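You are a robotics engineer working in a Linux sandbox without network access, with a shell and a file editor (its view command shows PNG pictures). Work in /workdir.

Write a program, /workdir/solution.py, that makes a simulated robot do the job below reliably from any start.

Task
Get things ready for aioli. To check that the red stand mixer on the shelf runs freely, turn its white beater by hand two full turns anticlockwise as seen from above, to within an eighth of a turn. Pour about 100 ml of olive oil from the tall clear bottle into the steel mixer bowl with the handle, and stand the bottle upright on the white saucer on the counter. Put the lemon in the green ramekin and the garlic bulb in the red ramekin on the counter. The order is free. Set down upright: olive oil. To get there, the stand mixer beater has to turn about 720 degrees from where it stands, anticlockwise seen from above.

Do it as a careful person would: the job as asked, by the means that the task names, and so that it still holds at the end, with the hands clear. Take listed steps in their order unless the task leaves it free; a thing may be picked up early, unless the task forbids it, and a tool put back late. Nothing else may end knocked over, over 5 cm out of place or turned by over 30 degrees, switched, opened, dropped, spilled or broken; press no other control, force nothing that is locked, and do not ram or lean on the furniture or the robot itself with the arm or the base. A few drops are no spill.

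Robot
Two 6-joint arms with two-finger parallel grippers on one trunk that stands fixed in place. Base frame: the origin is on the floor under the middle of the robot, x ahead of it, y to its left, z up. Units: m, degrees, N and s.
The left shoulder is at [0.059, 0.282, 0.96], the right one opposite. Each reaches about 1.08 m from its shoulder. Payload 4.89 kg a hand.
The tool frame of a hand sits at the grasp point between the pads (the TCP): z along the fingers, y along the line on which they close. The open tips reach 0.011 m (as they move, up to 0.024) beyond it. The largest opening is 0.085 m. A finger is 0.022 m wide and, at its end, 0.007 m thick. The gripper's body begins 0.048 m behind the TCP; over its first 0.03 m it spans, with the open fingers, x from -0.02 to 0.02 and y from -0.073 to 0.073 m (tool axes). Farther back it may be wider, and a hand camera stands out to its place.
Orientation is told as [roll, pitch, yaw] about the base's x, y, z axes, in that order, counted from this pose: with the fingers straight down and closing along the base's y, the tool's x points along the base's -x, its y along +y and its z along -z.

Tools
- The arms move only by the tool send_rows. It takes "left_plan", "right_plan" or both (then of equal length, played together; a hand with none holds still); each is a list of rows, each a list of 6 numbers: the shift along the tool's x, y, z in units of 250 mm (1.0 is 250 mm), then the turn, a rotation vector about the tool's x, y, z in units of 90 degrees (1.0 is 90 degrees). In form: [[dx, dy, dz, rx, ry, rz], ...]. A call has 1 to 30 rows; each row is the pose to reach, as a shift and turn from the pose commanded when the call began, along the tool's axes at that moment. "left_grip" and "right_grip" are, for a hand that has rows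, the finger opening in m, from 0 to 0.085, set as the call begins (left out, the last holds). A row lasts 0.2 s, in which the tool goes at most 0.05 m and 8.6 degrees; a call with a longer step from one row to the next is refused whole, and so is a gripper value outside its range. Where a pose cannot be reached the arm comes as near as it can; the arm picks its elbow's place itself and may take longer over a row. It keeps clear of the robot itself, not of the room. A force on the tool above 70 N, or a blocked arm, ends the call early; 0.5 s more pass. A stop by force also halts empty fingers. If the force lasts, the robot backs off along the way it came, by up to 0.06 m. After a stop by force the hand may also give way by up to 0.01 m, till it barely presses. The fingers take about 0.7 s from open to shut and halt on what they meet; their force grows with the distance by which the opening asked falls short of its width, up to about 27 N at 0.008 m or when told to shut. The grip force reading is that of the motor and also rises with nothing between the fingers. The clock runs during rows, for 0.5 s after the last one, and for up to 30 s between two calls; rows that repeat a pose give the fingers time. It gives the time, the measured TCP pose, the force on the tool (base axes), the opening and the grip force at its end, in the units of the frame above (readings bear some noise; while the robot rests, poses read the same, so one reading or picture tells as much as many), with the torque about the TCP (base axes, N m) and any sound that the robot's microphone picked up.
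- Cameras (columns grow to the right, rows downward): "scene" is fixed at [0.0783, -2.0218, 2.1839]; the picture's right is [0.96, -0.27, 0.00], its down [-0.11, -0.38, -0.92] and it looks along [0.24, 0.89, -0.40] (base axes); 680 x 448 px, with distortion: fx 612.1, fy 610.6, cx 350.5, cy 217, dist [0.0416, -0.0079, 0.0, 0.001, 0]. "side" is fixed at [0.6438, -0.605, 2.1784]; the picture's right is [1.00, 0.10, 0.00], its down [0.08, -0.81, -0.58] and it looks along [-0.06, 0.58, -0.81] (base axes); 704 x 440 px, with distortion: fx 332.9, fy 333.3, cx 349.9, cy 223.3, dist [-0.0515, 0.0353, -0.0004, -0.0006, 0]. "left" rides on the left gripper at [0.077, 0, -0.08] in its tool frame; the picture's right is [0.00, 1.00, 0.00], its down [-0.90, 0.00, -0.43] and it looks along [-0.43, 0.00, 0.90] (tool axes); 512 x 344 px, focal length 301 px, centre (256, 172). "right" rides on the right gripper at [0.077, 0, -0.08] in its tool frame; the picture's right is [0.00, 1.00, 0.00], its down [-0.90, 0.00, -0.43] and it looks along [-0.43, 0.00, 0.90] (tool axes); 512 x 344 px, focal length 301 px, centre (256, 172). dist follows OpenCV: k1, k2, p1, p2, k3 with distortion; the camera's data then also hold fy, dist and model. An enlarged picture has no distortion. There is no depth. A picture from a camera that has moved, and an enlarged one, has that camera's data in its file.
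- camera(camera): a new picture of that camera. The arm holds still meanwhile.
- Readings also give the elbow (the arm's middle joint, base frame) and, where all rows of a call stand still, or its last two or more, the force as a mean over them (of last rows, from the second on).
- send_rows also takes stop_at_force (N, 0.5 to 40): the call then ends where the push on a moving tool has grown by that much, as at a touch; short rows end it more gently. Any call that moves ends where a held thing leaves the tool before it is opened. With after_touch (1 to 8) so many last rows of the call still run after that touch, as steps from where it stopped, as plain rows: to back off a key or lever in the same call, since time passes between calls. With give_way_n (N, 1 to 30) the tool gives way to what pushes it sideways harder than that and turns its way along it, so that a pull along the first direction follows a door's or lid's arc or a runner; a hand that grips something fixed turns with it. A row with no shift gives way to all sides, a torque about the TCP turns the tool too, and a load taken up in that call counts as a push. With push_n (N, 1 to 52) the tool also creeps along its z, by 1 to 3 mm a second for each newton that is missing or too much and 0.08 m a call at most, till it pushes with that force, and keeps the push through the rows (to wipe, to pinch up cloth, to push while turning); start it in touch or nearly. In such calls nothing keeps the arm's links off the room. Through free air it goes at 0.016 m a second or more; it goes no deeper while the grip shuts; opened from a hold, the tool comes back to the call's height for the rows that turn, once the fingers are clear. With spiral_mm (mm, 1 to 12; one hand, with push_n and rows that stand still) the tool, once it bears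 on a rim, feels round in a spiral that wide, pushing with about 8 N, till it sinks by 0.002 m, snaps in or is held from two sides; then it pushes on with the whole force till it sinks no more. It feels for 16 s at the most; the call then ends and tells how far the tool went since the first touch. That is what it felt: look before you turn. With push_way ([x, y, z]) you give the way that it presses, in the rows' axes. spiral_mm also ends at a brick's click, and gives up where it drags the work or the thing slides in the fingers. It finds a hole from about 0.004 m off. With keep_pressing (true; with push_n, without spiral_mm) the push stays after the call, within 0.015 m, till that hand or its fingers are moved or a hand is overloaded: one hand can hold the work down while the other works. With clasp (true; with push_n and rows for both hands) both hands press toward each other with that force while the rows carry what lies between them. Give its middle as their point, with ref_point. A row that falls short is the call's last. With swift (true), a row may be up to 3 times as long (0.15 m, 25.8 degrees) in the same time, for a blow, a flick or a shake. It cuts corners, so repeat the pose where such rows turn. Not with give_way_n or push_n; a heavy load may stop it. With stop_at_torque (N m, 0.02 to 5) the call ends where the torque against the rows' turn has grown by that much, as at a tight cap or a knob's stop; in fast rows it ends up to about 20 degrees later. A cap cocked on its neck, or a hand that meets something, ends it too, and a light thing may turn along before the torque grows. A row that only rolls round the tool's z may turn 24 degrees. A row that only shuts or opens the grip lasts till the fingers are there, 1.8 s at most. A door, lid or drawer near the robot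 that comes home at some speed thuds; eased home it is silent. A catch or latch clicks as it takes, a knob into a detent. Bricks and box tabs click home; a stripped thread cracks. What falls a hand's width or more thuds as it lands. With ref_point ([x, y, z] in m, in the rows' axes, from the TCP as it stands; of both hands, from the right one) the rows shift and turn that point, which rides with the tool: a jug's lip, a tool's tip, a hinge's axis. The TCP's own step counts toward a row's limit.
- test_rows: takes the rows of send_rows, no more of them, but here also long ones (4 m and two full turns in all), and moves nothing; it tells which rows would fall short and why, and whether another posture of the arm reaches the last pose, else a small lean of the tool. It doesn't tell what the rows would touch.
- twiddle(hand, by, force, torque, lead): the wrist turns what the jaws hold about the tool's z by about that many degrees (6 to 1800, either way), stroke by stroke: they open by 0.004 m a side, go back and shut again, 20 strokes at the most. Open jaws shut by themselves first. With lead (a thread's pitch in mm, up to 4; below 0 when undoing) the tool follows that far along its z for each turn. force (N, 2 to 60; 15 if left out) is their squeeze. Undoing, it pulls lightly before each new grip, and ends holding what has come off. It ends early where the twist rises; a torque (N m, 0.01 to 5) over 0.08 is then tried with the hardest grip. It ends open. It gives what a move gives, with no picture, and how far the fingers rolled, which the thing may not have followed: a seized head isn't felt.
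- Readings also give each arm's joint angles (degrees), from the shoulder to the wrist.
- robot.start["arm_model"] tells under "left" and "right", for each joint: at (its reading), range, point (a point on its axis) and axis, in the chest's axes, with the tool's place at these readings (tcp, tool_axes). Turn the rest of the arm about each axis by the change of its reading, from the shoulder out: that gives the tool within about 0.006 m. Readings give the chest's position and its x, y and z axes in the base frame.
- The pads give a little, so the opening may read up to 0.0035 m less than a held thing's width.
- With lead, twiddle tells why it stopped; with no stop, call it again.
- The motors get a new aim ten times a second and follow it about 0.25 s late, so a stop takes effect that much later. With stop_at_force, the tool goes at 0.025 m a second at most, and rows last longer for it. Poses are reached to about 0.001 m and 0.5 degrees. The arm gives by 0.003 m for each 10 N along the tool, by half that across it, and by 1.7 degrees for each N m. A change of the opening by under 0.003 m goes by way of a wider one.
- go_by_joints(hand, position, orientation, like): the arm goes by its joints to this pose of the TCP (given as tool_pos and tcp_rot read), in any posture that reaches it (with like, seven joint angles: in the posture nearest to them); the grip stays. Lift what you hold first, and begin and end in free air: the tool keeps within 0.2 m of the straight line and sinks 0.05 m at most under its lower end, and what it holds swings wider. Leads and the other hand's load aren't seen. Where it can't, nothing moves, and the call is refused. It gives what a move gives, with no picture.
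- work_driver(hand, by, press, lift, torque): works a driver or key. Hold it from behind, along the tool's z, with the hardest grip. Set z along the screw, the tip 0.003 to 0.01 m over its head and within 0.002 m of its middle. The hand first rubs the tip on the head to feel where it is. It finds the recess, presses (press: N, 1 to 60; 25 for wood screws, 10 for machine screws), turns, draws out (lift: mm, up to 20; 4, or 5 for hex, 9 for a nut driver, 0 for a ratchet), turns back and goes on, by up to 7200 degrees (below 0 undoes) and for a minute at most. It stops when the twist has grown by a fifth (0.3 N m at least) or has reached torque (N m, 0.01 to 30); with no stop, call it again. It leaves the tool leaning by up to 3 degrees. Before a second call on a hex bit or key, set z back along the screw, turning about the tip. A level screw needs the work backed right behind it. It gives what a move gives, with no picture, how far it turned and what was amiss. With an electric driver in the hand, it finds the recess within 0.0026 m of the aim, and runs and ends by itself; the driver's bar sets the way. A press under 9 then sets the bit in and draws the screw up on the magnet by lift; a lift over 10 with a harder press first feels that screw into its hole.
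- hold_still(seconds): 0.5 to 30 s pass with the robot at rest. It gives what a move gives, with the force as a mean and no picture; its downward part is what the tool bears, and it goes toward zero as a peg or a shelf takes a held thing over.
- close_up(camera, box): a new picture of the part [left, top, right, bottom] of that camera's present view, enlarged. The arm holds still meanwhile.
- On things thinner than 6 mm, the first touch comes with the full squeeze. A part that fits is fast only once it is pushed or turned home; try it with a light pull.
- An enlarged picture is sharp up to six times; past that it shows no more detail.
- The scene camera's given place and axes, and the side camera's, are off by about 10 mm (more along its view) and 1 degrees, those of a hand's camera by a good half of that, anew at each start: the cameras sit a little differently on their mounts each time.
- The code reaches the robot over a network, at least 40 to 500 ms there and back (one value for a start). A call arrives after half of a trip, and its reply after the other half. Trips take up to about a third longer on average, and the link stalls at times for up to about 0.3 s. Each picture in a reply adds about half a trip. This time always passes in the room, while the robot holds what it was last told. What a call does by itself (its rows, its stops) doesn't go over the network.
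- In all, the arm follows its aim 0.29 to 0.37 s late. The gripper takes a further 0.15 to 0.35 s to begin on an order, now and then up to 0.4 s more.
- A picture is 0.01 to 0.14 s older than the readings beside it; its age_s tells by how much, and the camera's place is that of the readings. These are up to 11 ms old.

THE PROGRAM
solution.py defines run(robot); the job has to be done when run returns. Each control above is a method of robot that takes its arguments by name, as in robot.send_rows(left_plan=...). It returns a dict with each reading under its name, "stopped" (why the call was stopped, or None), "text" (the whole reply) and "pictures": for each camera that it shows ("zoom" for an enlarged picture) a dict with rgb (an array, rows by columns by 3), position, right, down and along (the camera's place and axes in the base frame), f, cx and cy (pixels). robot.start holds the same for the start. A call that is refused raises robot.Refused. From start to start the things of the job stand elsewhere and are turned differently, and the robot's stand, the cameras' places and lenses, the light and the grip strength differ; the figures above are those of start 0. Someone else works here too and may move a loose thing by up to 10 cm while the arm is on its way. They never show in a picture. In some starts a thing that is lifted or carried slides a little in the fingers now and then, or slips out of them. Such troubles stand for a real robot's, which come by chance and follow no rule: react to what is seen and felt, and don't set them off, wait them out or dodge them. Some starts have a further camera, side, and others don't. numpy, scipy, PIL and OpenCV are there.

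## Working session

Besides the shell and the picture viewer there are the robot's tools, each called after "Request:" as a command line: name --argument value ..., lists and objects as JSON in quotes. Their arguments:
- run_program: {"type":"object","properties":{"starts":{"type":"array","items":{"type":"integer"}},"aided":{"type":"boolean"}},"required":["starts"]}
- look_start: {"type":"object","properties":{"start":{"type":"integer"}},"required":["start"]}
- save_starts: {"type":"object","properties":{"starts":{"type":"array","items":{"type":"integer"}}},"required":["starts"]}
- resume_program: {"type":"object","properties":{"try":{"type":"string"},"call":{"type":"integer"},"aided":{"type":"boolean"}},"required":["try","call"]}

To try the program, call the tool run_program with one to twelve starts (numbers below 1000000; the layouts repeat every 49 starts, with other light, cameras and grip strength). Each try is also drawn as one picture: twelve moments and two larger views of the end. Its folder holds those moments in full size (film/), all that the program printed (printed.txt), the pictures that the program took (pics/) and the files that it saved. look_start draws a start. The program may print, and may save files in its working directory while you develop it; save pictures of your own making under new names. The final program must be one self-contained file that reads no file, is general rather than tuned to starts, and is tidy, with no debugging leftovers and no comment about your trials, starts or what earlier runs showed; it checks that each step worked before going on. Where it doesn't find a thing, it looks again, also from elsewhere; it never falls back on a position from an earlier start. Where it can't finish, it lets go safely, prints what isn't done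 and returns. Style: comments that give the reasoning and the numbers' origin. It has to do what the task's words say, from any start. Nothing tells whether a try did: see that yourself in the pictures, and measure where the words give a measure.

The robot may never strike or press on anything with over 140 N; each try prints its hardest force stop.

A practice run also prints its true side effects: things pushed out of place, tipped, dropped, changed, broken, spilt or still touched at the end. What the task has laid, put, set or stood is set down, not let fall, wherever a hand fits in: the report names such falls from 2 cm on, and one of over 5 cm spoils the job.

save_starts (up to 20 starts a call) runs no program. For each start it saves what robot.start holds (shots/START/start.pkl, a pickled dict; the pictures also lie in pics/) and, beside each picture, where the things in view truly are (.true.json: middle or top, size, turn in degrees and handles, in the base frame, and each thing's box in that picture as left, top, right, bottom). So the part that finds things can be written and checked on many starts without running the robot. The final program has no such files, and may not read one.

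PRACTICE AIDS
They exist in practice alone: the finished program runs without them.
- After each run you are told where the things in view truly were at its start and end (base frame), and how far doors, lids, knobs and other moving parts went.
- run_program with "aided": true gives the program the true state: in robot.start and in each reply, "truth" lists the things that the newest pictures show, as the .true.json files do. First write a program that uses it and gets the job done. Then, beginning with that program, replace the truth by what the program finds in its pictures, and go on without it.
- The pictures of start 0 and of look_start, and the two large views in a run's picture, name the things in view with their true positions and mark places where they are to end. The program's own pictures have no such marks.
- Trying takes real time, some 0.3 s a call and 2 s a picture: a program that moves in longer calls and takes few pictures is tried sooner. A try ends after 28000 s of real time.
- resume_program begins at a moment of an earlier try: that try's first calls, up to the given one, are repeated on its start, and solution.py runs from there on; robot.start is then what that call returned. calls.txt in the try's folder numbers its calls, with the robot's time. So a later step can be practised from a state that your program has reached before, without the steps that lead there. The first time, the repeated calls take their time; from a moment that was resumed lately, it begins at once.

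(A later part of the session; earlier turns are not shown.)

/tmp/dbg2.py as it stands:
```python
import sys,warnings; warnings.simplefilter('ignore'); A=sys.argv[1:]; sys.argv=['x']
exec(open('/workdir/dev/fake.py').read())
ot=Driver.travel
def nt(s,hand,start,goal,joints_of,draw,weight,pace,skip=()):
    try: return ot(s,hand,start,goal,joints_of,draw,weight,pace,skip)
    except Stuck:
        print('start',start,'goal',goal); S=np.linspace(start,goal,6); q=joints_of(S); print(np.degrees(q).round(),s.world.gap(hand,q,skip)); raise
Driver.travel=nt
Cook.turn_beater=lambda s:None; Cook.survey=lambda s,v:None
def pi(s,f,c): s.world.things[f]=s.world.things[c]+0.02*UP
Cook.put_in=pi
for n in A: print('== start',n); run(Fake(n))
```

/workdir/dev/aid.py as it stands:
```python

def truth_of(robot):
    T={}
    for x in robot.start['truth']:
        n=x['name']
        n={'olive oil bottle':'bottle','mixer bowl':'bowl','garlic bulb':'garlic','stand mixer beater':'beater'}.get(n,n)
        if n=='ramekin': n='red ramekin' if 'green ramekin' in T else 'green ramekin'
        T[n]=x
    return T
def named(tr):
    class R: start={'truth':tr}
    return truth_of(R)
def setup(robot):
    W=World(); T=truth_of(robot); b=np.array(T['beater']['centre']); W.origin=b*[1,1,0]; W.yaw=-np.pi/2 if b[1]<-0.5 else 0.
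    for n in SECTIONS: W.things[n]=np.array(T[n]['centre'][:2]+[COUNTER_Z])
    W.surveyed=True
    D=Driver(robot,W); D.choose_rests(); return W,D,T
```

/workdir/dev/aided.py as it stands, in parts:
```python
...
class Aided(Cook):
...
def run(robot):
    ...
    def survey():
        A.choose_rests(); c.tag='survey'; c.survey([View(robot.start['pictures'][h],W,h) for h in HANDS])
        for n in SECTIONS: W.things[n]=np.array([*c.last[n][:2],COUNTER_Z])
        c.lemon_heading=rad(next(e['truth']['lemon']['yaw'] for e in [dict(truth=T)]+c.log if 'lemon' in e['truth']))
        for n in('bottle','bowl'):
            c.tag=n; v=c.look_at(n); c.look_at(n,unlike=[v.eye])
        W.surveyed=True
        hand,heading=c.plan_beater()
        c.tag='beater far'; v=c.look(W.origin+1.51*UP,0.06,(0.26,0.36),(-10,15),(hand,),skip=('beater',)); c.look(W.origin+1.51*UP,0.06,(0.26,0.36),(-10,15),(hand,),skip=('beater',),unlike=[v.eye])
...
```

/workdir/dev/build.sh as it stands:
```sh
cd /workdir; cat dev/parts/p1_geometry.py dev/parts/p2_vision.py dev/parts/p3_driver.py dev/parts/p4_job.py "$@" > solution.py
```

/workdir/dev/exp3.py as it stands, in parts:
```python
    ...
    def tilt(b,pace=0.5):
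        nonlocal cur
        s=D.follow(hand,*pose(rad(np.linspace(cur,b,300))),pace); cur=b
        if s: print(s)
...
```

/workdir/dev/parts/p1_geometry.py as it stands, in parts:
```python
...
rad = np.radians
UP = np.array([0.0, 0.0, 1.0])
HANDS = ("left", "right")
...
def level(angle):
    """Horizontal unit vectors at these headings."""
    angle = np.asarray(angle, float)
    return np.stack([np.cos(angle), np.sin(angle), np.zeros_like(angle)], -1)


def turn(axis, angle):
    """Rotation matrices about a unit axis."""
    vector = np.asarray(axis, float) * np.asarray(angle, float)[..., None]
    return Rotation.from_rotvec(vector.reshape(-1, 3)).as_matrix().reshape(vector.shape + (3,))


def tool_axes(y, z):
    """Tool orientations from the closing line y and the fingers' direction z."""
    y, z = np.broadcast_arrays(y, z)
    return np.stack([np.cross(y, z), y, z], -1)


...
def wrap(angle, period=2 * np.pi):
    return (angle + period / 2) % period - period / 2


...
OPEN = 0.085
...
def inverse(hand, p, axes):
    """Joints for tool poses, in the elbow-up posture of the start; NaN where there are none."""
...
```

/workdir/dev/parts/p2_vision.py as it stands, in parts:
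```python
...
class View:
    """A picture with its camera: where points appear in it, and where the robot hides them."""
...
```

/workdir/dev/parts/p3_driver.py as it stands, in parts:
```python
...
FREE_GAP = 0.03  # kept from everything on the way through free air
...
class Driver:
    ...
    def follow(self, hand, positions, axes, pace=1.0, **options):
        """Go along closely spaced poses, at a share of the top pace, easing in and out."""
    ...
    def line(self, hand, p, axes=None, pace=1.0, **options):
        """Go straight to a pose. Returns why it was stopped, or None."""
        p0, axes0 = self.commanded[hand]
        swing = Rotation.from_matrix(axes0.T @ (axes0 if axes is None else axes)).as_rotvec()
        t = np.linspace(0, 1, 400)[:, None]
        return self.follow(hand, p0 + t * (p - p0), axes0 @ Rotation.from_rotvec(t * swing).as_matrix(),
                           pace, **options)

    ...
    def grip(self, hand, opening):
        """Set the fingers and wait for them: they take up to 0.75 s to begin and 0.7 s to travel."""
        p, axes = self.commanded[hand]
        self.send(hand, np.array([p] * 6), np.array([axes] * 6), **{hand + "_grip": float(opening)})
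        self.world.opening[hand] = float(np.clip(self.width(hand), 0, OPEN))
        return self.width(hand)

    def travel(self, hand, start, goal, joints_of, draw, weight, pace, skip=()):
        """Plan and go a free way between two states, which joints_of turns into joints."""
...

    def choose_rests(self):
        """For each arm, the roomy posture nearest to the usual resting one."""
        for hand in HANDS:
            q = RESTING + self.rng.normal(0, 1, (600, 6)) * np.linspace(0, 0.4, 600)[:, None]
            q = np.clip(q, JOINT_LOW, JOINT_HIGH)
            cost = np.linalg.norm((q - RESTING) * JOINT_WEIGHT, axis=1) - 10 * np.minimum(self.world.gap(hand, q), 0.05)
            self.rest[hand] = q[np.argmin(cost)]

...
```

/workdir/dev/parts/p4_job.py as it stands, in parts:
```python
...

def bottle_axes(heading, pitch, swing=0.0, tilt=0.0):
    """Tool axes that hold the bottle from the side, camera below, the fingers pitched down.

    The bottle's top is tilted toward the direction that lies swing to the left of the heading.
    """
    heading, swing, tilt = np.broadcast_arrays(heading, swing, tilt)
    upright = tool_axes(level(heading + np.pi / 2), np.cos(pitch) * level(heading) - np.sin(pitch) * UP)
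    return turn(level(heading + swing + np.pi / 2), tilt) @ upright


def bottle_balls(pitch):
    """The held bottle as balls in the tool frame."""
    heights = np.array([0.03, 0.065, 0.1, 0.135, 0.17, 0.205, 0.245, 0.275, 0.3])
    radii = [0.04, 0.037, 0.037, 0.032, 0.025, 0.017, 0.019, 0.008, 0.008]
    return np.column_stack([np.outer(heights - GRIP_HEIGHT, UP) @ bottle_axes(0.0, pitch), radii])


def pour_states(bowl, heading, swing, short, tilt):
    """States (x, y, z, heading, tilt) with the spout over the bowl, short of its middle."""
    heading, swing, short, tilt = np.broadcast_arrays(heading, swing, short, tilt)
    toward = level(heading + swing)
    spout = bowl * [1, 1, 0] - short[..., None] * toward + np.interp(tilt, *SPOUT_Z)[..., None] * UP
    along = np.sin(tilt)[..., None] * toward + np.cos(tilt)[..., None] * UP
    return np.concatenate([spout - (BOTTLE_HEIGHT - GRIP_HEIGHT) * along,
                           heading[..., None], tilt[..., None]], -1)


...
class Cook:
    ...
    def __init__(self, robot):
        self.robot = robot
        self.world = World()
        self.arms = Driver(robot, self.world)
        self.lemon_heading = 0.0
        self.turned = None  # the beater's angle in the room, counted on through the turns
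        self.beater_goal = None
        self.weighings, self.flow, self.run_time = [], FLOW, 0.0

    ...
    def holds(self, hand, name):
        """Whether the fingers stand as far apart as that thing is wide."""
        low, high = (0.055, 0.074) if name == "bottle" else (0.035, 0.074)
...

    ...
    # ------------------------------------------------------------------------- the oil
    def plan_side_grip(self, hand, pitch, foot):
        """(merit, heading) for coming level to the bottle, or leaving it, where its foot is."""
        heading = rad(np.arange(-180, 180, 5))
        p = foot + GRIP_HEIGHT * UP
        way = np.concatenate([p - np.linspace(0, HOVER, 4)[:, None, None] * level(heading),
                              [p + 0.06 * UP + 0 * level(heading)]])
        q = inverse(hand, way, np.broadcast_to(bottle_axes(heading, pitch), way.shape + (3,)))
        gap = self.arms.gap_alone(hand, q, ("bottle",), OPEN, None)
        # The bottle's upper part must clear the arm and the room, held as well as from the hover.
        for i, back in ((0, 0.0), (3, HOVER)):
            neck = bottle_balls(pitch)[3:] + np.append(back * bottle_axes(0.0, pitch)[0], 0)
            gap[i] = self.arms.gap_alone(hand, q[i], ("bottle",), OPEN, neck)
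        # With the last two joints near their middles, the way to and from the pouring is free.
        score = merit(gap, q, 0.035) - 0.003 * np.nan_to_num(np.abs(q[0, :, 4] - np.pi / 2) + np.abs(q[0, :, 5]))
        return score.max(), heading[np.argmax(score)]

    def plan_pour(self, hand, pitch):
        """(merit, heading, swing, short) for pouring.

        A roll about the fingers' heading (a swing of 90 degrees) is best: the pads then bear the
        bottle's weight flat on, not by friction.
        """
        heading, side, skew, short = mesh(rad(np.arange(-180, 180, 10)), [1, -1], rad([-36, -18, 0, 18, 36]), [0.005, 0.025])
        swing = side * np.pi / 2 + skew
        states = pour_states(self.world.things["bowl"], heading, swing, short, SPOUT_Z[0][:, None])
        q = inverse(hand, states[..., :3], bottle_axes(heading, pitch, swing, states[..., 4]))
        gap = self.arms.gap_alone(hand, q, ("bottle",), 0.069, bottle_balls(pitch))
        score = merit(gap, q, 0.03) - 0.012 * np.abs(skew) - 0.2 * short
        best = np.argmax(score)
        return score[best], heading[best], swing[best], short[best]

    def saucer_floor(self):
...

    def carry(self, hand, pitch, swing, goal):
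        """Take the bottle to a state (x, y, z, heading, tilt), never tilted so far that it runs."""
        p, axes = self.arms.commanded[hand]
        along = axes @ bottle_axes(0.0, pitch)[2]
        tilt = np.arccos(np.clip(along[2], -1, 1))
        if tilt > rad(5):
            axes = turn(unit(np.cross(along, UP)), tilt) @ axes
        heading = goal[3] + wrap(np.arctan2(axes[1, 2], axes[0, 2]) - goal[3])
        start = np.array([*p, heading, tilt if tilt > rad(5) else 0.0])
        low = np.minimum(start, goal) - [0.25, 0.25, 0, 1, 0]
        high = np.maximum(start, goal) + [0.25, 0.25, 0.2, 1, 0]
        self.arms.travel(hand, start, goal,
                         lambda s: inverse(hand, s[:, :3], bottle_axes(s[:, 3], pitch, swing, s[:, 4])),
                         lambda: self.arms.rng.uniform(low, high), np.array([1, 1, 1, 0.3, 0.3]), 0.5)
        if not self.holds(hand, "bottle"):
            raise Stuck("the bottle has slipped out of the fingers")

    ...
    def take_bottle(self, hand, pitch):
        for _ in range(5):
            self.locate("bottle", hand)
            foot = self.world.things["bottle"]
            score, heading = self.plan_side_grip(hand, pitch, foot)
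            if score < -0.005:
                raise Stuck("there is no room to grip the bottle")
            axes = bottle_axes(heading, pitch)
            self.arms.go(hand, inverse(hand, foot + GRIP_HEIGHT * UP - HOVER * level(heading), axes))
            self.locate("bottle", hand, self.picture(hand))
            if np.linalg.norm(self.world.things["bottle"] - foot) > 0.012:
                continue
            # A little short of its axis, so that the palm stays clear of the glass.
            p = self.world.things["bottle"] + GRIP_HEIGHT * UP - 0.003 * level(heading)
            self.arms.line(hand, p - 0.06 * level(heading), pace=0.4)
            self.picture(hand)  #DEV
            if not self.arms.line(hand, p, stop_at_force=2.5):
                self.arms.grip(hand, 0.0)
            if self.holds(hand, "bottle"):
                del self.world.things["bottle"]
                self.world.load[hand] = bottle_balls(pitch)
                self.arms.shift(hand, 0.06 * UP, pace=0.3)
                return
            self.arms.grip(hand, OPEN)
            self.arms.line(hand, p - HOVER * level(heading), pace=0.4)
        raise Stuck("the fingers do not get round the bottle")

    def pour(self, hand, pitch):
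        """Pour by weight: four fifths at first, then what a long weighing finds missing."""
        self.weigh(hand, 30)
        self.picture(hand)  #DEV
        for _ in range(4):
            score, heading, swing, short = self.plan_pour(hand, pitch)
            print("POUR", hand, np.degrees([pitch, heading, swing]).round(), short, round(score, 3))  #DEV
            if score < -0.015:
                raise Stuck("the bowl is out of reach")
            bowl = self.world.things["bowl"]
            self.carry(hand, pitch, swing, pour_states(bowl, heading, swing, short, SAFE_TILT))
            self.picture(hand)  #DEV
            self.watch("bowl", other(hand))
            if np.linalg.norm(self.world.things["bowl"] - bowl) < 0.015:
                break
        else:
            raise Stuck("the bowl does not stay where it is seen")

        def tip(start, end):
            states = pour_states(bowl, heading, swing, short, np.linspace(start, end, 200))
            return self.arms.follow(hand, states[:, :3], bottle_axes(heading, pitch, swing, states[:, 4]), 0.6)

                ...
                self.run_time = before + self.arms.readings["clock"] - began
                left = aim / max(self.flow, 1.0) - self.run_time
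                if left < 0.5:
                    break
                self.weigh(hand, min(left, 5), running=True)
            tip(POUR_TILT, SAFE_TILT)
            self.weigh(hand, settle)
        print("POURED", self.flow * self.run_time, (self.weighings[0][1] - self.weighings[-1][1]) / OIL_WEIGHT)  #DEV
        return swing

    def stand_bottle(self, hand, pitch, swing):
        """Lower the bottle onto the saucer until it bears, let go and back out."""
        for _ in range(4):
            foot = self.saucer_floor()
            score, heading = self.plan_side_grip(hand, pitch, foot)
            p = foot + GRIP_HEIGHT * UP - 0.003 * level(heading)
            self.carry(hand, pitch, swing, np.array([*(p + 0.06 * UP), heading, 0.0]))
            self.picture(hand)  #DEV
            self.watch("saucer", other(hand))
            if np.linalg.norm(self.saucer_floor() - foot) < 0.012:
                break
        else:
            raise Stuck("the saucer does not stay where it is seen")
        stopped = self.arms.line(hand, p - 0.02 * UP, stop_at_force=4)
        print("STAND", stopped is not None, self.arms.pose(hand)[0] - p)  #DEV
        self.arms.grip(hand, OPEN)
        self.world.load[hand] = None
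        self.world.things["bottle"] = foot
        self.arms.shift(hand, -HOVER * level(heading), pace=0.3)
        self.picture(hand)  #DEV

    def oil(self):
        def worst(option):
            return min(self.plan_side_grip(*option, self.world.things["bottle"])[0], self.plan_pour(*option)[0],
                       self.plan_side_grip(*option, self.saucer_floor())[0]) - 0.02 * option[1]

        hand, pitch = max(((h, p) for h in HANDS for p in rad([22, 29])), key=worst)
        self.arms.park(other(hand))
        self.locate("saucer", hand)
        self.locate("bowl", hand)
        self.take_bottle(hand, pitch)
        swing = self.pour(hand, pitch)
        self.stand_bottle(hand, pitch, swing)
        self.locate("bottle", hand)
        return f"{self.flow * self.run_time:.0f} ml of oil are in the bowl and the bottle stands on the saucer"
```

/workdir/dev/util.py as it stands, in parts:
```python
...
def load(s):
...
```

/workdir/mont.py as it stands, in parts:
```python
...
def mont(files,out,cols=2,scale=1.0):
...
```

```bash
cd /workdir/dev; python3 - <<'E'
p='/workdir/dev/parts/p4_job.py'; s=open(p).read()
a=s.index('def bottle_axes'); b=s.index('def bottle_balls')
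s=s[:a]+'''def bottle_axes(heading, pitch, lean=(0.0, 0.0)):
    """Tool axes that hold the bottle from the side, camera below, the fingers pitched down.

    lean tilts the bottle's top by an angle that is split into ahead and to the left.
    """
    tipped = Rotation.from_rotvec(np.reshape(np.asarray(lean) @ [[0, 1, 0], [-1, 0, 0]], (-1, 3))).as_matrix()
    upright = tool_axes(np.array([0.0, 1.0, 0.0]), np.array([np.cos(pitch), 0, -np.sin(pitch)]))
    return turn(UP, heading) @ tipped.reshape(np.shape(lean)[:-1] + (3, 3)) @ upright


def bottle_poses(states, pitch):
    """TCP and tool axes for states of the held bottle: (x, y, z, heading, lean ahead, lean left)."""
    return states[..., :3], bottle_axes(states[..., 3], pitch, states[..., 4:])


'''+s[b:]
s=s.replace('''    """States (x, y, z, heading, tilt) with the spout over the bowl, short of its middle."""''','''    """States with the spout over the bowl, short of its middle, tilted swing to the heading's left."""''')
s=s.replace('''                           heading[..., None], tilt[..., None]], -1)''','''                           heading[..., None], tilt[..., None] * level(swing)[..., :2]], -1)''')
s=s.replace('''    def plan_side_grip(self, hand, pitch, foot):''','''    def plan_side_grip(self, hand, pitch, foot, near=None):''')
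s=s.replace('''        return score.max(), heading[np.argmax(score)]''','''        if near is not None:
            score -= 0.003 * np.abs(wrap(heading - near))
        return score.max(), heading[np.argmax(score)]''')
s=s.replace('''    def plan_pour(self, hand, pitch):
        """(merit, heading, swing, short) for pouring.''','''    def plan_pour(self, hand, pitch, near):
        """(merit, heading, swing, short) for pouring, if possible near a given heading.''')
s=s.replace('''        q = inverse(hand, states[..., :3], bottle_axes(heading, pitch, swing, states[..., 4]))''','''        q = inverse(hand, *bottle_poses(states, pitch))''')
s=s.replace('''- 0.012 * np.abs(skew) - 0.2 * short''','''- 0.012 * np.abs(skew) - 0.2 * short - 0.005 * np.abs(wrap(heading - near))''')
a=s.index('    def carry('); b=s.index('        if not self.holds(hand, "bottle"):',a)
s=s[:a]+'''    def carry(self, hand, pitch, goal):
        """Take the bottle to a state, never tilted so far that it runs."""
        start = np.append(self.arms.commanded[hand][0], self.bottle_turn)
        goal = np.concatenate([goal[:3], [start[3] + wrap(goal[3] - start[3])], goal[4:]])
        # On the way it may lean by up to 35 degrees, which takes the wrist round its straight position.
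        low = np.append(np.minimum(start, goal)[:4] - [0.25, 0.25, 0, 1], rad([-25, -25]))
        high = np.append(np.maximum(start, goal)[:4] + [0.25, 0.25, 0.2, 1], rad([25, 25]))
        self.arms.travel(hand, start, goal, lambda states: inverse(hand, *bottle_poses(states, pitch)),
                         lambda: self.arms.rng.uniform(low, high), np.array([1, 1, 1, 0.3, 0.3, 0.3]), 0.5)
        self.bottle_turn = goal[3:]
'''+s[b:]
s=s.replace('''                self.world.load[hand] = bottle_balls(pitch)
''','''                self.world.load[hand] = bottle_balls(pitch)
                self.bottle_turn = np.array([heading, 0, 0])
''')
s=s.replace('self.plan_pour(hand, pitch)\n','self.plan_pour(hand, pitch, self.bottle_turn[0])\n')
s=s.replace('self.carry(hand, pitch, swing, pour_states','self.carry(hand, pitch, pour_states')
s=s.replace('''self.arms.follow(hand, states[:, :3], bottle_axes(heading, pitch, swing, states[:, 4]), 0.6)''','''self.arms.follow(hand, *bottle_poses(states, pitch), 0.6)''')
s=s.replace('''  #DEV
        return swing
''','''  #DEV
''')
s=s.replace('def stand_bottle(self, hand, pitch, swing)','def stand_bottle(self, hand, pitch)')
s=s.replace('''            score, heading = self.plan_side_grip(hand, pitch, foot)
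            p = foot + GRIP''','''            score, heading = self.plan_side_grip(hand, pitch, foot, self.bottle_turn[0])
            p = foot + GRIP''')
s=s.replace('self.carry(hand, pitch, swing, np.array([*(p + 0.06 * UP), heading, 0.0]))','self.carry(hand, pitch, np.array([*(p + 0.06 * UP), heading, 0, 0]))')
s=s.replace('''            return min(self.plan_side_grip(*option, self.world.things["bottle"])[0], self.plan_pour(*option)[0],
                       self.plan_side_grip(*option, self.saucer_floor())[0]) - 0.02 * option[1]
''','''            score, heading = self.plan_side_grip(*option, self.world.things["bottle"])
            return min(score, self.plan_pour(*option, heading)[0],
                       self.plan_side_grip(*option, self.saucer_floor(), heading)[0]) - 0.02 * option[1]
''')
s=s.replace('''        swing = self.pour(hand, pitch)
        self.stand_bottle(hand, pitch, swing)''','''        self.pour(hand, pitch)
        self.stand_bottle(hand, pitch)''')
s=s.replace('''        self.weighings, self.flow''','''        self.bottle_turn = None  # heading and lean of the held bottle
        self.weighings, self.flow''')
open(p,'w').write(s)
E
sh build.sh dev/aid.py dev/aided.py
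(python3 /tmp/dbg2.py $(seq 1 2 48) > /tmp/o1.txt 2>&1 & python3 /tmp/dbg2.py $(seq 0 2 48) > /tmp/o2.txt 2>&1; wait); cat /tmp/o1.txt /tmp/o2.txt | grep  "^==\|PLACE\|POUR \|Stuck\|Error\|pose [1-9]\|NO W\|ml of" | sed 's/102 ml.*real//;s/POUR//;s/start//;s/\.[0-9]\{5,\}//' | tr '\n' ' ' | sed 's/==/\n/g' | paste - -
```

```text
	  1  left [ 22.  80. -54.] 0.005 0.017  7 sim 201 
  3  right [ 22.  80. -90.] 0.005 0.025  10 sim 211 	  5  right [ 22.  70. -72.] 0.005 0.017  12 sim 202 
  7  right [ 22.  60. -72.] 0.025 0.017  8 sim 204 	  9  left [ 29. -20.  90.] 0.005 0.029  10 sim 211 
  11  right [29. 50. 90.] 0.005 0.029  8 sim 197 	  13  right [ 22.  80. -90.] 0.005 0.018  9 sim 209 
  15  right [29. 40. 90.] 0.005 0.023  8 sim 193 	  17  right [ 22.  50. -54.] 0.005 0.017  9 sim 202 
  19  left [ 22. 100. -72.] 0.005 0.017  11 sim 214 	  21  left [ 22.  80. -54.] 0.005 0.016  7 sim 206 
  23 Stuck: the right arm finds no free way Stuck: the right arm finds no free way Stuck: the left arm finds no free way 	  0  left [22.  0. 90.] 0.005 0.026  8 sim 199 
  2  right [22. 60. 72.] 0.005 0.022  8 sim 202 	  4  left [ 22. 100. -72.] 0.005 0.017  11 sim 215 
  6  left [ 22. 100. -72.] 0.005 0.017  11 sim 216 	  8  left [22. 30. 72.] 0.005 0.022  12 sim 208 
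  10  right [ 22.  80. -90.] 0.005 0.026  8 sim 208 	  12  right [ 22.  80. -90.] 0.005 0.024  8 sim 206 
  14  right [ 22.  70. -72.] 0.005 0.017  8 sim 204 	  16  left [22.  0. 90.] 0.025 0.021  8 sim 201 
  18  left [ 29. 110. -72.] 0.005 0.023  8 sim 209 	  20  right [ 22.  80. -90.] 0.005 0.025  9 sim 207 
  22  right [ 22.  80. -90.] 0.025 0.018  10 sim 202 	  24  left [22.  0. 90.] 0.005 0.025  10 sim 198 
  26  right [ 22.  80. -90.] 0.005 0.026  10 sim 209 	  28  right [29. 40. 90.] 0.005 0.023  10 sim 201 
  30  left [ 29.  90. -72.] 0.005 0.02  12 sim 212 	  32  left [ 22. 100. -72.] 0.005 0.017  20 sim 216 
  34  left [22.  0. 90.] 0.005 0.017  11 sim 197 	  36  left [22. 20. 72.] 0.005 0.021  16 sim 212 
  38  right [29. 50. 90.] 0.005 0.027  11 sim 217 	  40  left [22.  0. 90.] 0.005 0.026  12 sim 200 
  42  right [ 22.  80. -90.] 0.005 0.023  9 sim 200 	  44  left [ 22.  80. -54.] 0.005 0.015  11 sim 207 
  46  right [ 22.  80. -90.] 0.005 0.024  9 sim 216 	  48  right [ 22.  60. -72.] 0.005 0.022  12 sim 205 
```

```bash
cd /workdir/dev; grep -A32 "== start 23" /tmp/o1.txt | cut -c1-150; python3 - <<'E'
from util import *
d,t,b,R=load(23); print(b); [print(x['name'],x['centre']) for x in t[:8]]
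E
```

```text
== start 23
start [ 0.    -0.499  2.4    1.901  1.571  0.   ] goal [ 0.    -0.838  2.007  1.868  1.571  0.   ]
[[  0. -29. 138. 109.  90.   0.]
 [  0. -32. 133. 109.  90.   0.]
 [  0. -36. 128. 108.  90.   0.]
 [  0. -40. 124. 108.  90.   0.]
 [  0. -44. 120. 107.  90.   0.]
 [  0. -48. 115. 107.  90.   0.]] [-0.066 -0.075 -0.049 -0.036  0.023  0.068]
Traceback (most recent call last):
  File "/tmp/dbg2.py", line 5, in nt
    try: return ot(s,hand,start,goal,joints_of,draw,weight,pace,skip)
                ~~^^^^^^^^^^^^^^^^^^^^^^^^^^^^^^^^^^^^^^^^^^^^^^^^^^^
  File "<string>", line 505, in travel
Stuck: the right arm finds no free way
None real 22 sim 0.0
None real 22 sim 0.0
None real 22 sim 0.0
None real 22 sim 0.0
start [ 0.    -0.499  2.4    1.901  1.571  0.   ] goal [ 0.    -0.838  2.007  1.868  1.571  0.   ]
[[  0. -29. 138. 109.  90.   0.]
 [  0. -32. 133. 109.  90.   0.]
 [  0. -36. 128. 108.  90.   0.]
 [  0. -40. 124. 108.  90.   0.]
 [  0. -44. 120. 107.  90.   0.]
 [  0. -48. 115. 107.  90.   0.]] [-0.066 -0.075 -0.049 -0.036  0.023  0.068]
Traceback (most recent call last):
  File "/tmp/dbg2.py", line 5, in nt
    try: return ot(s,hand,start,goal,joints_of,draw,weight,pace,skip)
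                ~~^^^^^^^^^^^^^^^^^^^^^^^^^^^^^^^^^^^^^^^^^^^^^^^^^^^
  File "<string>", line 505, in travel
Stuck: the right arm finds no free way
None real 45 sim 0.0
start [ 0.    -0.499  2.4    1.901  1.569  0.   ] goal [ 0.    -0.838  2.007  1.868  1.571  0.   ]
[0.75 0.27 0.  ]
stand mixer beater [0.75, 0.27, 1.526]
olive oil bottle [0.369, 0.222, 1.022]
mixer bowl [0.414, 0.405, 0.951]
saucer [0.46, -0.08, 0.882]
lemon [0.371, -0.359, 0.898]
ramekin [0.769, -0.082, 0.896]
garlic bulb [0.445, 0.067, 0.896]
ramekin [0.941, -0.107, 0.896]
```

```bash
cd /workdir/dev; python3 - <<'E'
from util import *
from collections import Counter
C=Counter(); Z=Counter()
for s in list(range(50))+[58,84,133]:
    d,t,b,R=load(s); k=tuple(np.round(d['right_tool_pos'],2))+tuple(np.round(d['left_tool_pos'],2))+tuple(np.round(d['right_tcp_rot'])); C[k]+=1
    if C[k]<3 and k[2]!=1.23: print(s,k,b)
    for x in t[1:8]:
        kk=(x['name'],x['centre'][2],x['tilt'] if 'tilt' in x else None,tuple(x.get('size',()))); Z[kk]+=1
        if x['name']=='mixer bowl' and x['centre'][2]!=0.945: print(s,x)
print(C); [print(k,v) for k,v in sorted(Z.items(),key=str)]
d,t,b,R=load(23); mont([d['pictures'][k]['rgb'][:,:,::-1] for k in('scene','side','left','right')],'/tmp/a.png',2,1)
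E
```

```text
23 (np.float64(0.33), np.float64(-0.29), np.float64(0.96), np.float64(0.33), np.float64(0.29), np.float64(0.96), np.float64(0.0), np.float64(0.0), np.float64(0.0)) [0.75 0.27 0.  ]
23 {'name': 'mixer bowl', 'centre': [0.414, 0.405, 0.951], 'size': [0.237, 0.2, 0.15], 'yaw': 83.0, 'tilt': 4, 'foot_top_z': [0.867, 1.035], 'handles': [[0.428, 0.515, 0.982]], 'box': [282, 222, 327, 267]}
Counter({(np.float64(0.51), np.float64(-0.28), np.float64(1.23), np.float64(0.51), np.float64(0.28), np.float64(1.23), np.float64(0.0), np.float64(0.0), np.float64(0.0)): 52, (np.float64(0.33), np.float64(-0.29), np.float64(0.96), np.float64(0.33), np.float64(0.29), np.float64(0.96), np.float64(0.0), np.float64(0.0), np.float64(0.0)): 1})
('garlic bulb', 0.896, 0, (0.056, 0.056, 0.051)) 53
('lemon', 0.898, 0, (0.084, 0.058, 0.057)) 53
('mixer bowl', 0.945, 0, (0.237, 0.2, 0.15)) 52
('mixer bowl', 0.951, 4, (0.237, 0.2, 0.15)) 1
('olive oil bottle', 1.022, 0, (0.069, 0.069, 0.305)) 53
('ramekin', 0.896, 0, (0.092, 0.092, 0.052)) 106
('saucer', 0.882, 0, (0.176, 0.176, 0.025)) 53
```

View /tmp/a.png

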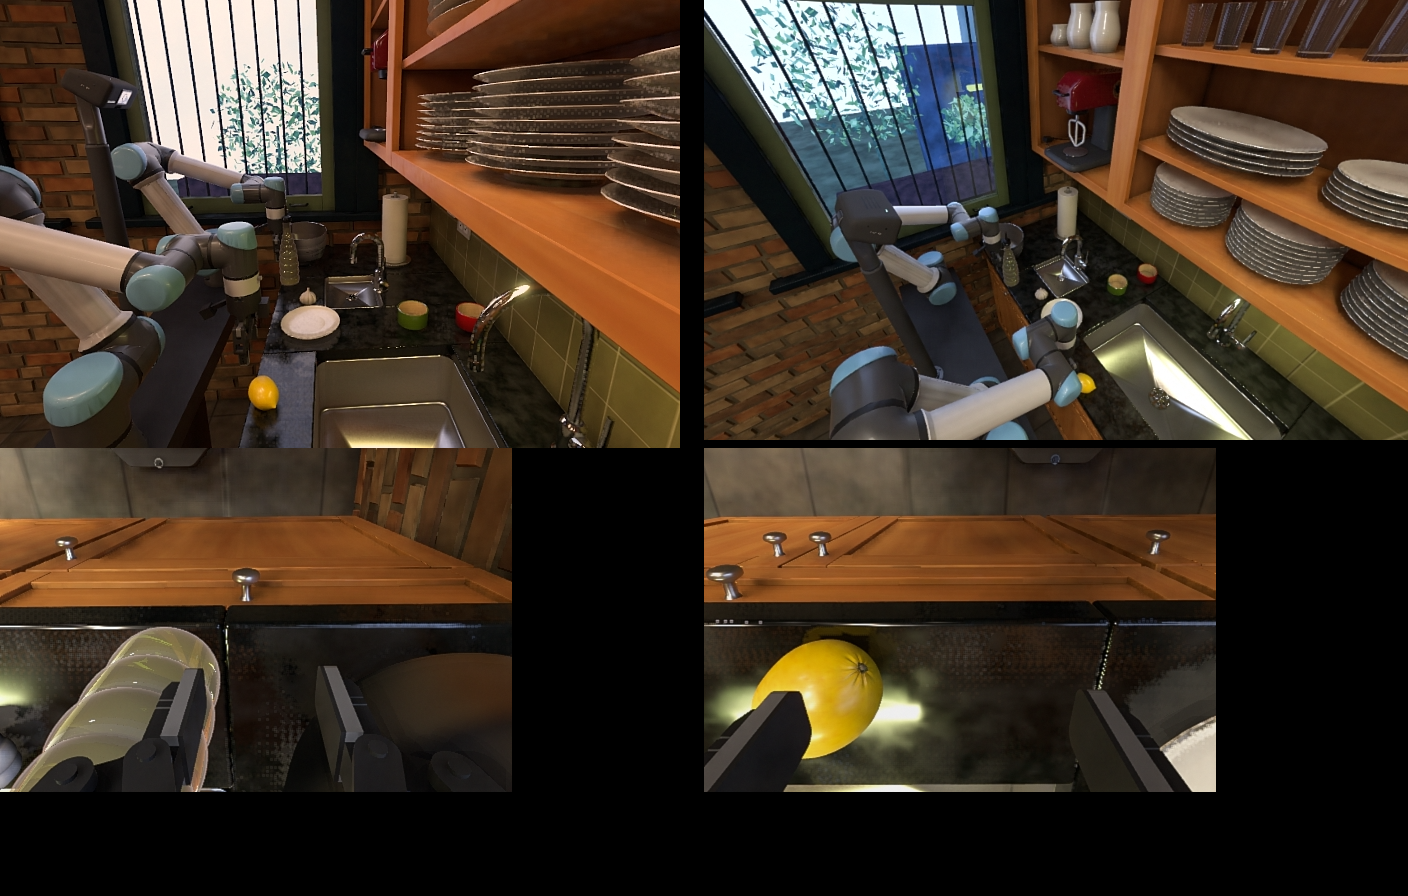

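```bash
cd /workdir/dev; python3 - <<'E'
from util import *
d,t,b,R=load(23); print({k:v for k,v in d.items() if k not in('pictures','arm_model','text')})
for j in d['arm_model']['right'] if isinstance(d['arm_model']['right'],list) else d['arm_model']['right'].items(): print(str(j)[:900])
E
```

```text
{'stopped': None, 'clock': 0.0, 'left_tool_pos': [0.3275, 0.2856, 0.9644], 'left_tcp_rot': [-0.1, 0.0, 0.0], 'left_wrist_force': [0.2, 0.4, -6.7], 'left_ft_torque': [-0.63, 0.52, 0.0], 'left_gripper_width': 0.0466, 'left_finger_force': 0.0, 'left_joint angles': [0.0, -28.6, 0.0, 137.5, 108.9, 89.9, 0.0], 'left_elbow': [-0.1457, 0.4122, 1.3337], 'right_tool_pos': [0.3274, -0.2857, 0.9642], 'right_tcp_rot': [0.0, 0.0, 0.0], 'right_wrist_force': [-0.1, 0.3, -0.5], 'right_ft_torque': [0.0, 0.01, 0.0], 'right_gripper_width': 0.0852, 'right_finger_force': 0.1, 'right_joint angles': [0.0, -28.6, 0.0, 137.5, 108.9, 90.0, 0.0], 'right_elbow': [-0.1418, -0.4134, 1.3334], 'chest position': [0.0002, 0.0002, 0.9601], 'chest axes': [[1.0, 0.0, -0.0001], [0.0, 1.0, -0.0001], [0.0001, 0.0001, 1.0]]}
('at', [0.0, -28.65, 0.0, 137.51, 108.87, 89.95, 0.0])
('range', [[-170.0, 170.0], [-95.0, 112.0], [0.0, 0.0], [2.0, 164.0], [-66.0, 273.0], [-170.0, 170.0], [-175.0, 175.0]])
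('point', [[0.0599, -0.4201, 0.0], [0.0599, -0.2821, 0.0], [0.0599, -0.2821, 0.0], [-0.1438, -0.4131, 0.3729], [0.2271, -0.4131, 0.2462], [0.2271, -0.2861, 0.2462], [0.3271, -0.286, 0.1462]])
('axis', [[-0.0001, -0.0001, 1.0], [0.0, 1.0, 0.0001], [0.0, 0.0, 0.0], [0.0, 1.0, 0.0001], [0.0, -1.0, -0.0001], [-1.0, 0.0, -0.0001], [0.0001, 0.0009, -1.0]])
('slides', [False, False, False, False, False, False, False])
('tcp', [0.3271, -0.2859, 0.0042])
('tool_axes', [[-1.0, 0.0, -0.0001], [0.0, 1.0, 0.0009], [0.0001, 0.0009, -1.0]])
```

```bash
cd /workdir/dev; python3 - <<'E'
p='/workdir/dev/parts/p3_driver.py'; s=open(p).read()
s=s.replace('''    def choose_rests(self):''','''    def withdraw(self, hand):
        """If a hand starts down among the things, draw it back level over the counter's edge."""
        p, axes = self.commanded[hand]
        way = p - np.arange(0, 0.2, 0.01)[:, None] * level(self.world.yaw)
        gap = self.world.gap(hand, inverse(hand, way, np.broadcast_to(axes, (len(way), 3, 3))))
        if gap[0] < 0:
            self.grip(hand, 0.0)
            self.line(hand, way[np.argmax(np.minimum(gap, FREE_GAP))], pace=0.1)
            self.grip(hand, OPEN)

    def choose_rests(self):''')
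open(p,'w').write(s)
p='/workdir/dev/aided.py'; s=open(p).read()
s=s.replace("A.choose_rests(); c.tag","V=[View(robot.start['pictures'][h],W,h) for h in HANDS]; [A.withdraw(h) for h in HANDS]; A.choose_rests(); c.tag").replace("c.survey([View(robot.start['pictures'][h],W,h) for h in HANDS])","c.survey(V)")
open(p,'w').write(s)
E
sh build.sh dev/aid.py dev/aided.py
(python3 fake.py 23 > /tmp/o3.txt 2>&1; python3 /tmp/dbg2.py $(seq 25 4 48) > /tmp/o1.txt 2>&1 & python3 /tmp/dbg2.py $(seq 27 4 48) > /tmp/o2.txt 2>&1; wait); grep -v "weigh\|in hand\|moved" /tmp/o3.txt; cat /tmp/o1.txt /tmp/o2.txt | grep  "^==\|PLACE\|POUR \|Stuck\|Error\|pose [1-9]\|NO W\|ml of" | sed 's/102 ml.*real//;s/POUR//;s/start//;s/\.[0-9]\{5,\}//' | tr '\n' ' ' | sed 's/==/\n/g' | paste - -
```

```text
== start 23
None real 11 sim 96.69999999999999
the beater has turned 720 degrees real 12 sim 148.1
PLACE lemon right tilts [ 30. -30.] plan z 0.924 over -0.006 False 0.055
IN lemon [0.    0.    0.018] 0
the lemon is in the green ramekin real 21 sim 189.5
PLACE garlic right tilts [  0. -22.] plan z 0.916 over -0.006 False 0.055
IN garlic [-0.002 -0.     0.014] 0
the garlic is in the red ramekin real 29 sim 228.90000000000003
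POUR right [29. 50. 90.] 0.005 0.028
POURED 102.14444041771527 100.9988347493438
STAND False [-0.   -0.   -0.02]
102 ml of oil are in the bowl and the bottle stands on the saucer real 36 sim 399.249708687336
rows without a pose 0
	  25  right [ 22.  80. -90.] 0.005 0.023  8 sim 208 
  29  left [ 22.  80. -54.] 0.005 0.016  9 sim 199 	  33  left [22. 20. 72.] 0.005 0.024  11 sim 199 
  37  left [ 22. 110. -72.] 0.005 0.016  13 sim 221 	  41  left [ 29. 100. -72.] 0.005 0.018  13 sim 209 
  45  right [ 22.  80. -90.] 0.005 0.023  10 sim 211 	  27  right [29. 50. 90.] 0.005 0.029  9 sim 198 
  31  right [22. 40. 90.] 0.005 0.028  12 sim 205 	  35  right [ 29. -50. -54.] 0.005 0.019  7 sim 203 
  39  left [ 22. 110. -72.] 0.005 0.016  9 sim 216 	  43  right [29. 50. 90.] 0.005 0.027  10 sim 199 
  47  right [ 22.  60. -72.] 0.005 0.021  9 sim 203 	
```

Request:
run_program --starts '[2,3,4,5,7,8,11,18,23,44,58,84]' --aided true

```text
start 2: the program ran to its end; ended at 476 s after 159 calls; force stops 0; side effects: none; picture: runs/011_start2/film.png
truly, at the start (base frame, m): stand mixer beater middle [0.8, 0.32, 1.526], turned to 0.0 degrees (shut 0.0, open 180.0); olive oil bottle middle [0.46, 0.27, 1.022], turned -90.0 degrees; mixer bowl middle [0.524, 0.476, 0.945], turned -54.0 degrees; saucer middle [0.547, -0.003, 0.882], turned -179.0 degrees; lemon middle [0.496, -0.347, 0.898], turned 119.0 degrees; ramekin middle [0.86, 0.141, 0.896], turned -137.0 degrees; garlic bulb middle [0.449, 0.179, 0.896], turned 48.0 degrees; ramekin middle [0.938, -0.019, 0.896], turned -75.0 degrees; drinking water tap spout middle [0.71, 0.185, 1.039], turned to 0.0 degrees (shut 0.0, open 60.0); drinking water tap lever middle [0.754, 0.125, 0.939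], turned to 0.0 degrees (shut 0.0, open 40.0); mixer plug middle [0.781, 0.526, 1.416], turned 90.0 degrees; dinner plate middle [0.89, -0.2, 1.409], turned -90.0 degrees; paper towel roll middle [0.85, 0.437, 1.019], turned -90.0 degrees; dinner plate middle [0.89, -0.201, 1.423], turned -90.0 degrees; dinner plate middle [0.89, -0.199, 1.438], turned -90.0 degrees; dinner plate middle [0.89, -0.2, 1.452], turned -90.0 degrees
truly, at the end (base frame, m): stand mixer beater middle [0.8, 0.32, 1.526], turned to 720.0 degrees (shut 0.0, open 180.0); olive oil bottle middle [0.55, 0.001, 1.036], turned -81.0 degrees; mixer bowl middle [0.524, 0.476, 0.945], turned -54.0 degrees; saucer middle [0.547, -0.003, 0.882], turned -179.0 degrees; lemon middle [0.815, 0.128, 0.916], turned -19.0 degrees; ramekin middle [0.826, 0.129, 0.896], turned -120.0 degrees; garlic bulb middle [0.937, -0.015, 0.904], turned 2.0 degrees; ramekin middle [0.936, -0.018, 0.896], turned -75.0 degrees
truly, parts that move: stand mixer beater turns from 0 (shut) to 180 (open) degrees: 0 at the start, 0 to 720 on the way, 720 at the end; drinking water tap spout turns from 0 (shut) to 60 (open) degrees: 0 at the start, 0 to 0 on the way, 0 at the end; drinking water tap lever turns from 0 (shut) to 40 (open) degrees: 0 at the start, 0 to 0 on the way, 0 at the end; mixer tap spout turns from 0 (shut) to 60 (open) degrees: 0 at the start, 0 to 0 on the way, 0 at the end; stand mixer head turns from 0 (shut) to 50 (open) degrees: -0 at the start, -0 to -0 on the way, -0 at the end; stand mixer speed dial turns from 0 (shut) to 120 (open) degrees: 0 at the start, 0 to 0 on the way, 0 at the end; corner cupboard drawer slides from 0 (shut) to 470 (open) mm: 0 at the start, 0 to 0 on the way, 0 at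 the end
None real 176 sim 80.2
the beater has turned 720 degrees real 367 sim 164.1
   in hand lemon [-0.  0.  7.] tilt 4 w 0.0504 t 196.0
   in hand lemon [0. 0. 7.] tilt 81 w 0.0495 t 210.3
PLACE lemon right tilts [-30.  53.] plan z 0.926 over -0.0 True 0.0495
   moved green ramekin [0.857 0.139 0.896] -> [0.859 0.138 0.921] 1 t 223.8 other dist [0.66, 0.06]
   moved lemon [0.857 0.142 0.923] -> [0.86  0.14  0.948] 81 t 223.8 other dist [0.64, 0.03]
   moved green ramekin [0.859 0.138 0.921] -> [0.858 0.139 0.964] 1 t 225.5 other dist [0.65, 0.07]
   moved lemon [0.86  0.14  0.948] -> [0.858 0.141 0.991] 81 t 225.5 other dist [0.63, 0.05]
   moved green ramekin [0.858 0.139 0.964] -> [0.826 0.129 0.896] 0 t 228.0 other dist [0.62, 0.03]
   moved lemon [0.858 0.141 0.991] -> [0.815 0.128 0.916] 117 t 228.0 other dist [0.61, 0.01]
IN lemon [-0.011 -0.001  0.02 ] 117
the lemon is in the green ramekin real 529 sim 234.4
   in hand bottle [-97.  16.  15.] tilt 0 w 0.0572 t 260.8
   in hand garlic [ 0. -1.  2.] tilt 1 w 0.0572 t 260.8
   in hand garlic [ 2. -2.  0.] tilt 8 w 0.0567 t 267.9
PLACE garlic right tilts [-30. -30.] plan z 0.914 over 0.023 True 0.0567
IN garlic [0.001 0.003 0.008] 0
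the garlic is in the red ramekin real 650 sim 283.9
  weigh [ 0.    6.65 30.  ] 4.5
   in hand bottle [-63.   1. -21.] tilt 0 w 0.0656 t 346.9
POUR right [22. 60. 72.] 0.005 0.022
   in hand bottle [-63.   1. -22.] tilt 55 w 0.0656 t 352.7
  weigh [4.   6.54 5.  ] 4.25
  weigh [9.6 6.4 5. ] 3.61
  weigh [15.2   6.15  5.  ] 3.7
  weigh [19.924  5.89   3.449] 3.97
  weigh [22.2   5.86 30.  ] 4.04
  weigh [24.223  5.9    1.045] 4.02
  weigh [25.2   5.81 15.  ] 3.93
POURED 99.02369354865039 94.09550693954371
   in hand bottle [-61.   1. -21.] tilt 0 w 0.0653 t 451.3
STAND True [0.001 0.003 0.004]
99 ml of oil are in the bowl and the bottle stands on the saucer real 2356 sim 472.8

start 3: the program ran to its end; ended at 445 s after 152 calls; force stops 0; side effects: none; picture: runs/011_start3/film.png
truly, at the start (base frame, m): stand mixer beater middle [0.85, 0.32, 1.526], turned to 0.0 degrees (shut 0.0, open 180.0); olive oil bottle middle [0.505, 0.259, 1.022], turned 118.0 degrees; mixer bowl middle [0.574, 0.438, 0.945], turned -4.0 degrees; saucer middle [0.54, -0.019, 0.882], turned -78.0 degrees; lemon middle [0.526, -0.349, 0.898], turned 109.0 degrees; ramekin middle [0.924, 0.11, 0.896], turned -42.0 degrees; garlic bulb middle [0.543, 0.137, 0.896], turned 144.0 degrees; ramekin middle [0.967, -0.04, 0.896], turned 75.0 degrees; drinking water tap spout middle [0.76, 0.185, 1.039], turned to 0.0 degrees (shut 0.0, open 60.0); drinking water tap lever middle [0.804, 0.125, 0.939], turned to 0.0 degrees (shut 0.0, open 40.0); mixer plug middle [0.831, 0.526, 1.416], turned 90.0 degrees
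truly, at the end (base frame, m): stand mixer beater middle [0.85, 0.32, 1.526], turned to 719.7 degrees (shut 0.0, open 180.0); olive oil bottle middle [0.537, -0.018, 1.036], turned 113.0 degrees; mixer bowl middle [0.574, 0.438, 0.945], turned -4.0 degrees; saucer middle [0.54, -0.019, 0.882], turned -78.0 degrees; lemon middle [0.929, 0.112, 0.916], turned -137.0 degrees; ramekin middle [0.925, 0.108, 0.896], turned -40.0 degrees; garlic bulb middle [0.975, -0.039, 0.904], turned 88.0 degrees; ramekin middle [0.967, -0.042, 0.896], turned 75.0 degrees
truly, parts that move: stand mixer beater turns from 0 (shut) to 180 (open) degrees: 0 at the start, 0 to 719.7 on the way, 719.7 at the end; drinking water tap spout turns from 0 (shut) to 60 (open) degrees: 0 at the start, 0 to 0 on the way, 0 at the end; drinking water tap lever turns from 0 (shut) to 40 (open) degrees: 0 at the start, 0 to 0 on the way, 0 at the end; mixer tap spout turns from 0 (shut) to 60 (open) degrees: 0 at the start, 0 to 0 on the way, 0 at the end; stand mixer head turns from 0 (shut) to 50 (open) degrees: -0 at the start, -0 to -0 on the way, -0 at the end; stand mixer speed dial turns from 0 (shut) to 120 (open) degrees: 0 at the start, 0 to 0 on the way, 0 at the end; corner cupboard drawer slides from 0 (shut) to 470 (open) mm: 0 at the start, 0 to 0 on the way, 0 at the end
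None real 137 sim 62.9
the beater has turned 720 degrees real 323 sim 147.3
   in hand lemon [-0.  0.  5.] tilt 0 w 0.054 t 175.2
   in hand lemon [-0.  0.  4.] tilt 75 w 0.054 t 184.8
PLACE lemon right tilts [ 30. -45.] plan z 0.926 over 0.008 True 0.0534
IN lemon [0.004 0.004 0.02 ] 64
the lemon is in the green ramekin real 441 sim 202.5
   in hand garlic [0. 1. 0.] tilt 1 w 0.0543 t 223.3
   in hand garlic [ 0.  1. -0.] tilt 30 w 0.0543 t 229.1
PLACE garlic right tilts [  0. -30.] plan z 0.916 over 0.022 True 0.0543
IN garlic [0.008 0.003 0.008] 0
the garlic is in the red ramekin real 534 sim 243.5
  weigh [ 0.    6.68 30.  ] 4.5
   in hand bottle [-62.   1. -25.] tilt 0 w 0.067 t 304.0
POUR right [ 22.  80. -90.] 0.005 0.025
   in hand bottle [-61.  -1. -25.] tilt 55 w 0.067 t 312.6
  weigh [4.   6.52 5.  ] 4.5
  weigh [9.6  6.36 5.  ] 4.11
  weigh [15.2   6.17  5.  ] 3.91
  weigh [19.319  6.12   2.239] 3.71
  weigh [21.289  6.29   0.578] 3.55
  weigh [22.2   5.95 30.  ] 3.66
  weigh [25.509  5.83   3.619] 3.67
  weigh [27.9   5.78 15.  ] 3.64
POURED 101.65244010412135 100.81661457808241
   in hand bottle [-62.   0. -25.] tilt 0 w 0.067 t 417.0
STAND True [-0.001  0.002  0.001]
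102 ml of oil are in the bowl and the bottle stands on the saucer real 2336 sim 438.5

start 4: the program crashed; ended at 381 s after 127 calls; force stops 0; side effects: oil bottle tipped; spilled 3 ml or g; something was spilt; picture: runs/011_start4/film.png
truly, at the start (base frame, m): stand mixer beater middle [0.8, 0.27, 1.526], turned to 0.0 degrees (shut 0.0, open 180.0); olive oil bottle middle [0.433, 0.192, 1.022], turned 171.0 degrees; mixer bowl middle [0.607, 0.431, 0.945], turned 141.0 degrees; saucer middle [0.457, -0.091, 0.882], turned -97.0 degrees; lemon middle [0.448, -0.379, 0.898], turned -85.0 degrees; ramekin middle [0.888, 0.011, 0.896], turned 14.0 degrees; garlic bulb middle [0.438, 0.095, 0.896], turned 176.0 degrees; ramekin middle [0.993, -0.179, 0.896], turned 172.0 degrees; drinking water tap spout middle [0.71, 0.135, 1.039], turned to 0.0 degrees (shut 0.0, open 60.0); mixer plug middle [0.781, 0.476, 1.416], turned 90.0 degrees; paper towel roll middle [0.85, 0.387, 1.019], turned -90.0 degrees; dinner plate middle [0.89, -0.25, 1.409], turned -90.0 degrees; dinner plate middle [0.89, -0.251, 1.423], turned -90.0 degrees; drinking water tap lever middle [0.754, 0.075, 0.939], turned to 0.0 degrees (shut 0.0, open 40.0); dinner plate middle [0.89, -0.249, 1.438], turned -90.0 degrees; dinner plate middle [0.89, -0.25, 1.452], turned -90.0 degrees
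truly, at the end (base frame, m): stand mixer beater middle [0.8, 0.27, 1.526], turned to 721.5 degrees (shut 0.0, open 180.0); olive oil bottle middle [0.612, 0.283, 0.903], turned 107.0 degrees; mixer bowl middle [0.607, 0.431, 0.945], turned 141.0 degrees; saucer middle [0.457, -0.091, 0.882], turned -97.0 degrees; lemon middle [0.852, 0.022, 0.909], turned 160.0 degrees; ramekin middle [0.851, 0.032, 0.896], turned 19.0 degrees; garlic bulb middle [0.989, -0.184, 0.904], turned 65.0 degrees; ramekin middle [0.993, -0.178, 0.896], turned 171.0 degrees; drinking water tap spout middle [0.71, 0.135, 1.039], turned to 0.0 degrees (shut 0.0, open 60.0); drinking water tap lever middle [0.754, 0.075, 0.939], turned to 0.0 degrees (shut 0.0, open 40.0); corner cupboard drawer middle [0.642, 0.271, 0.717], slid to 0.0 (shut 0.0, open 0.47); paper towel roll middle [0.85, 0.387, 1.019], turned -90.0 degrees
truly, parts that move: stand mixer beater turns from 0 (shut) to 180 (open) degrees: 0 at the start, 0 to 721.5 on the way, 721.5 at the end; drinking water tap spout turns from 0 (shut) to 60 (open) degrees: 0 at the start, 0 to 0 on the way, 0 at the end; drinking water tap lever turns from 0 (shut) to 40 (open) degrees: 0 at the start, 0 to 0 on the way, 0 at the end; stand mixer head turns from 0 (shut) to 50 (open) degrees: -0 at the start, -0 to -0 on the way, -0 at the end; stand mixer speed dial turns from 0 (shut) to 120 (open) degrees: 0 at the start, 0 to 0 on the way, 0 at the end; corner cupboard drawer slides from 0 (shut) to 470 (open) mm: 0 at the start, 0 to 0 on the way, 0 at the end; mixer tap spout turns from 0 (shut) to 60 (open) degrees: 0 at the start, 0 to 0 on the way, 0 at the end; tap lever turns from 0 (shut) to 40 (open) degrees: 0 at the start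, 0 to 0 on the way, 0 at the end
reen ramekin [0.887 0.012 0.897] -> [0.886 0.012 0.918] 0 t 234.8 other dist [0.72, 0.05]
   moved lemon [0.887 0.013 0.925] -> [0.886 0.013 0.945] 58 t 234.8 other dist [0.71, 0.02]
   moved green ramekin [0.886 0.012 0.918] -> [0.887 0.011 0.963] 0 t 236.9 other dist [0.71, 0.08]
   moved lemon [0.886 0.013 0.945] -> [0.888 0.012 0.991] 58 t 236.9 other dist [0.7, 0.05]
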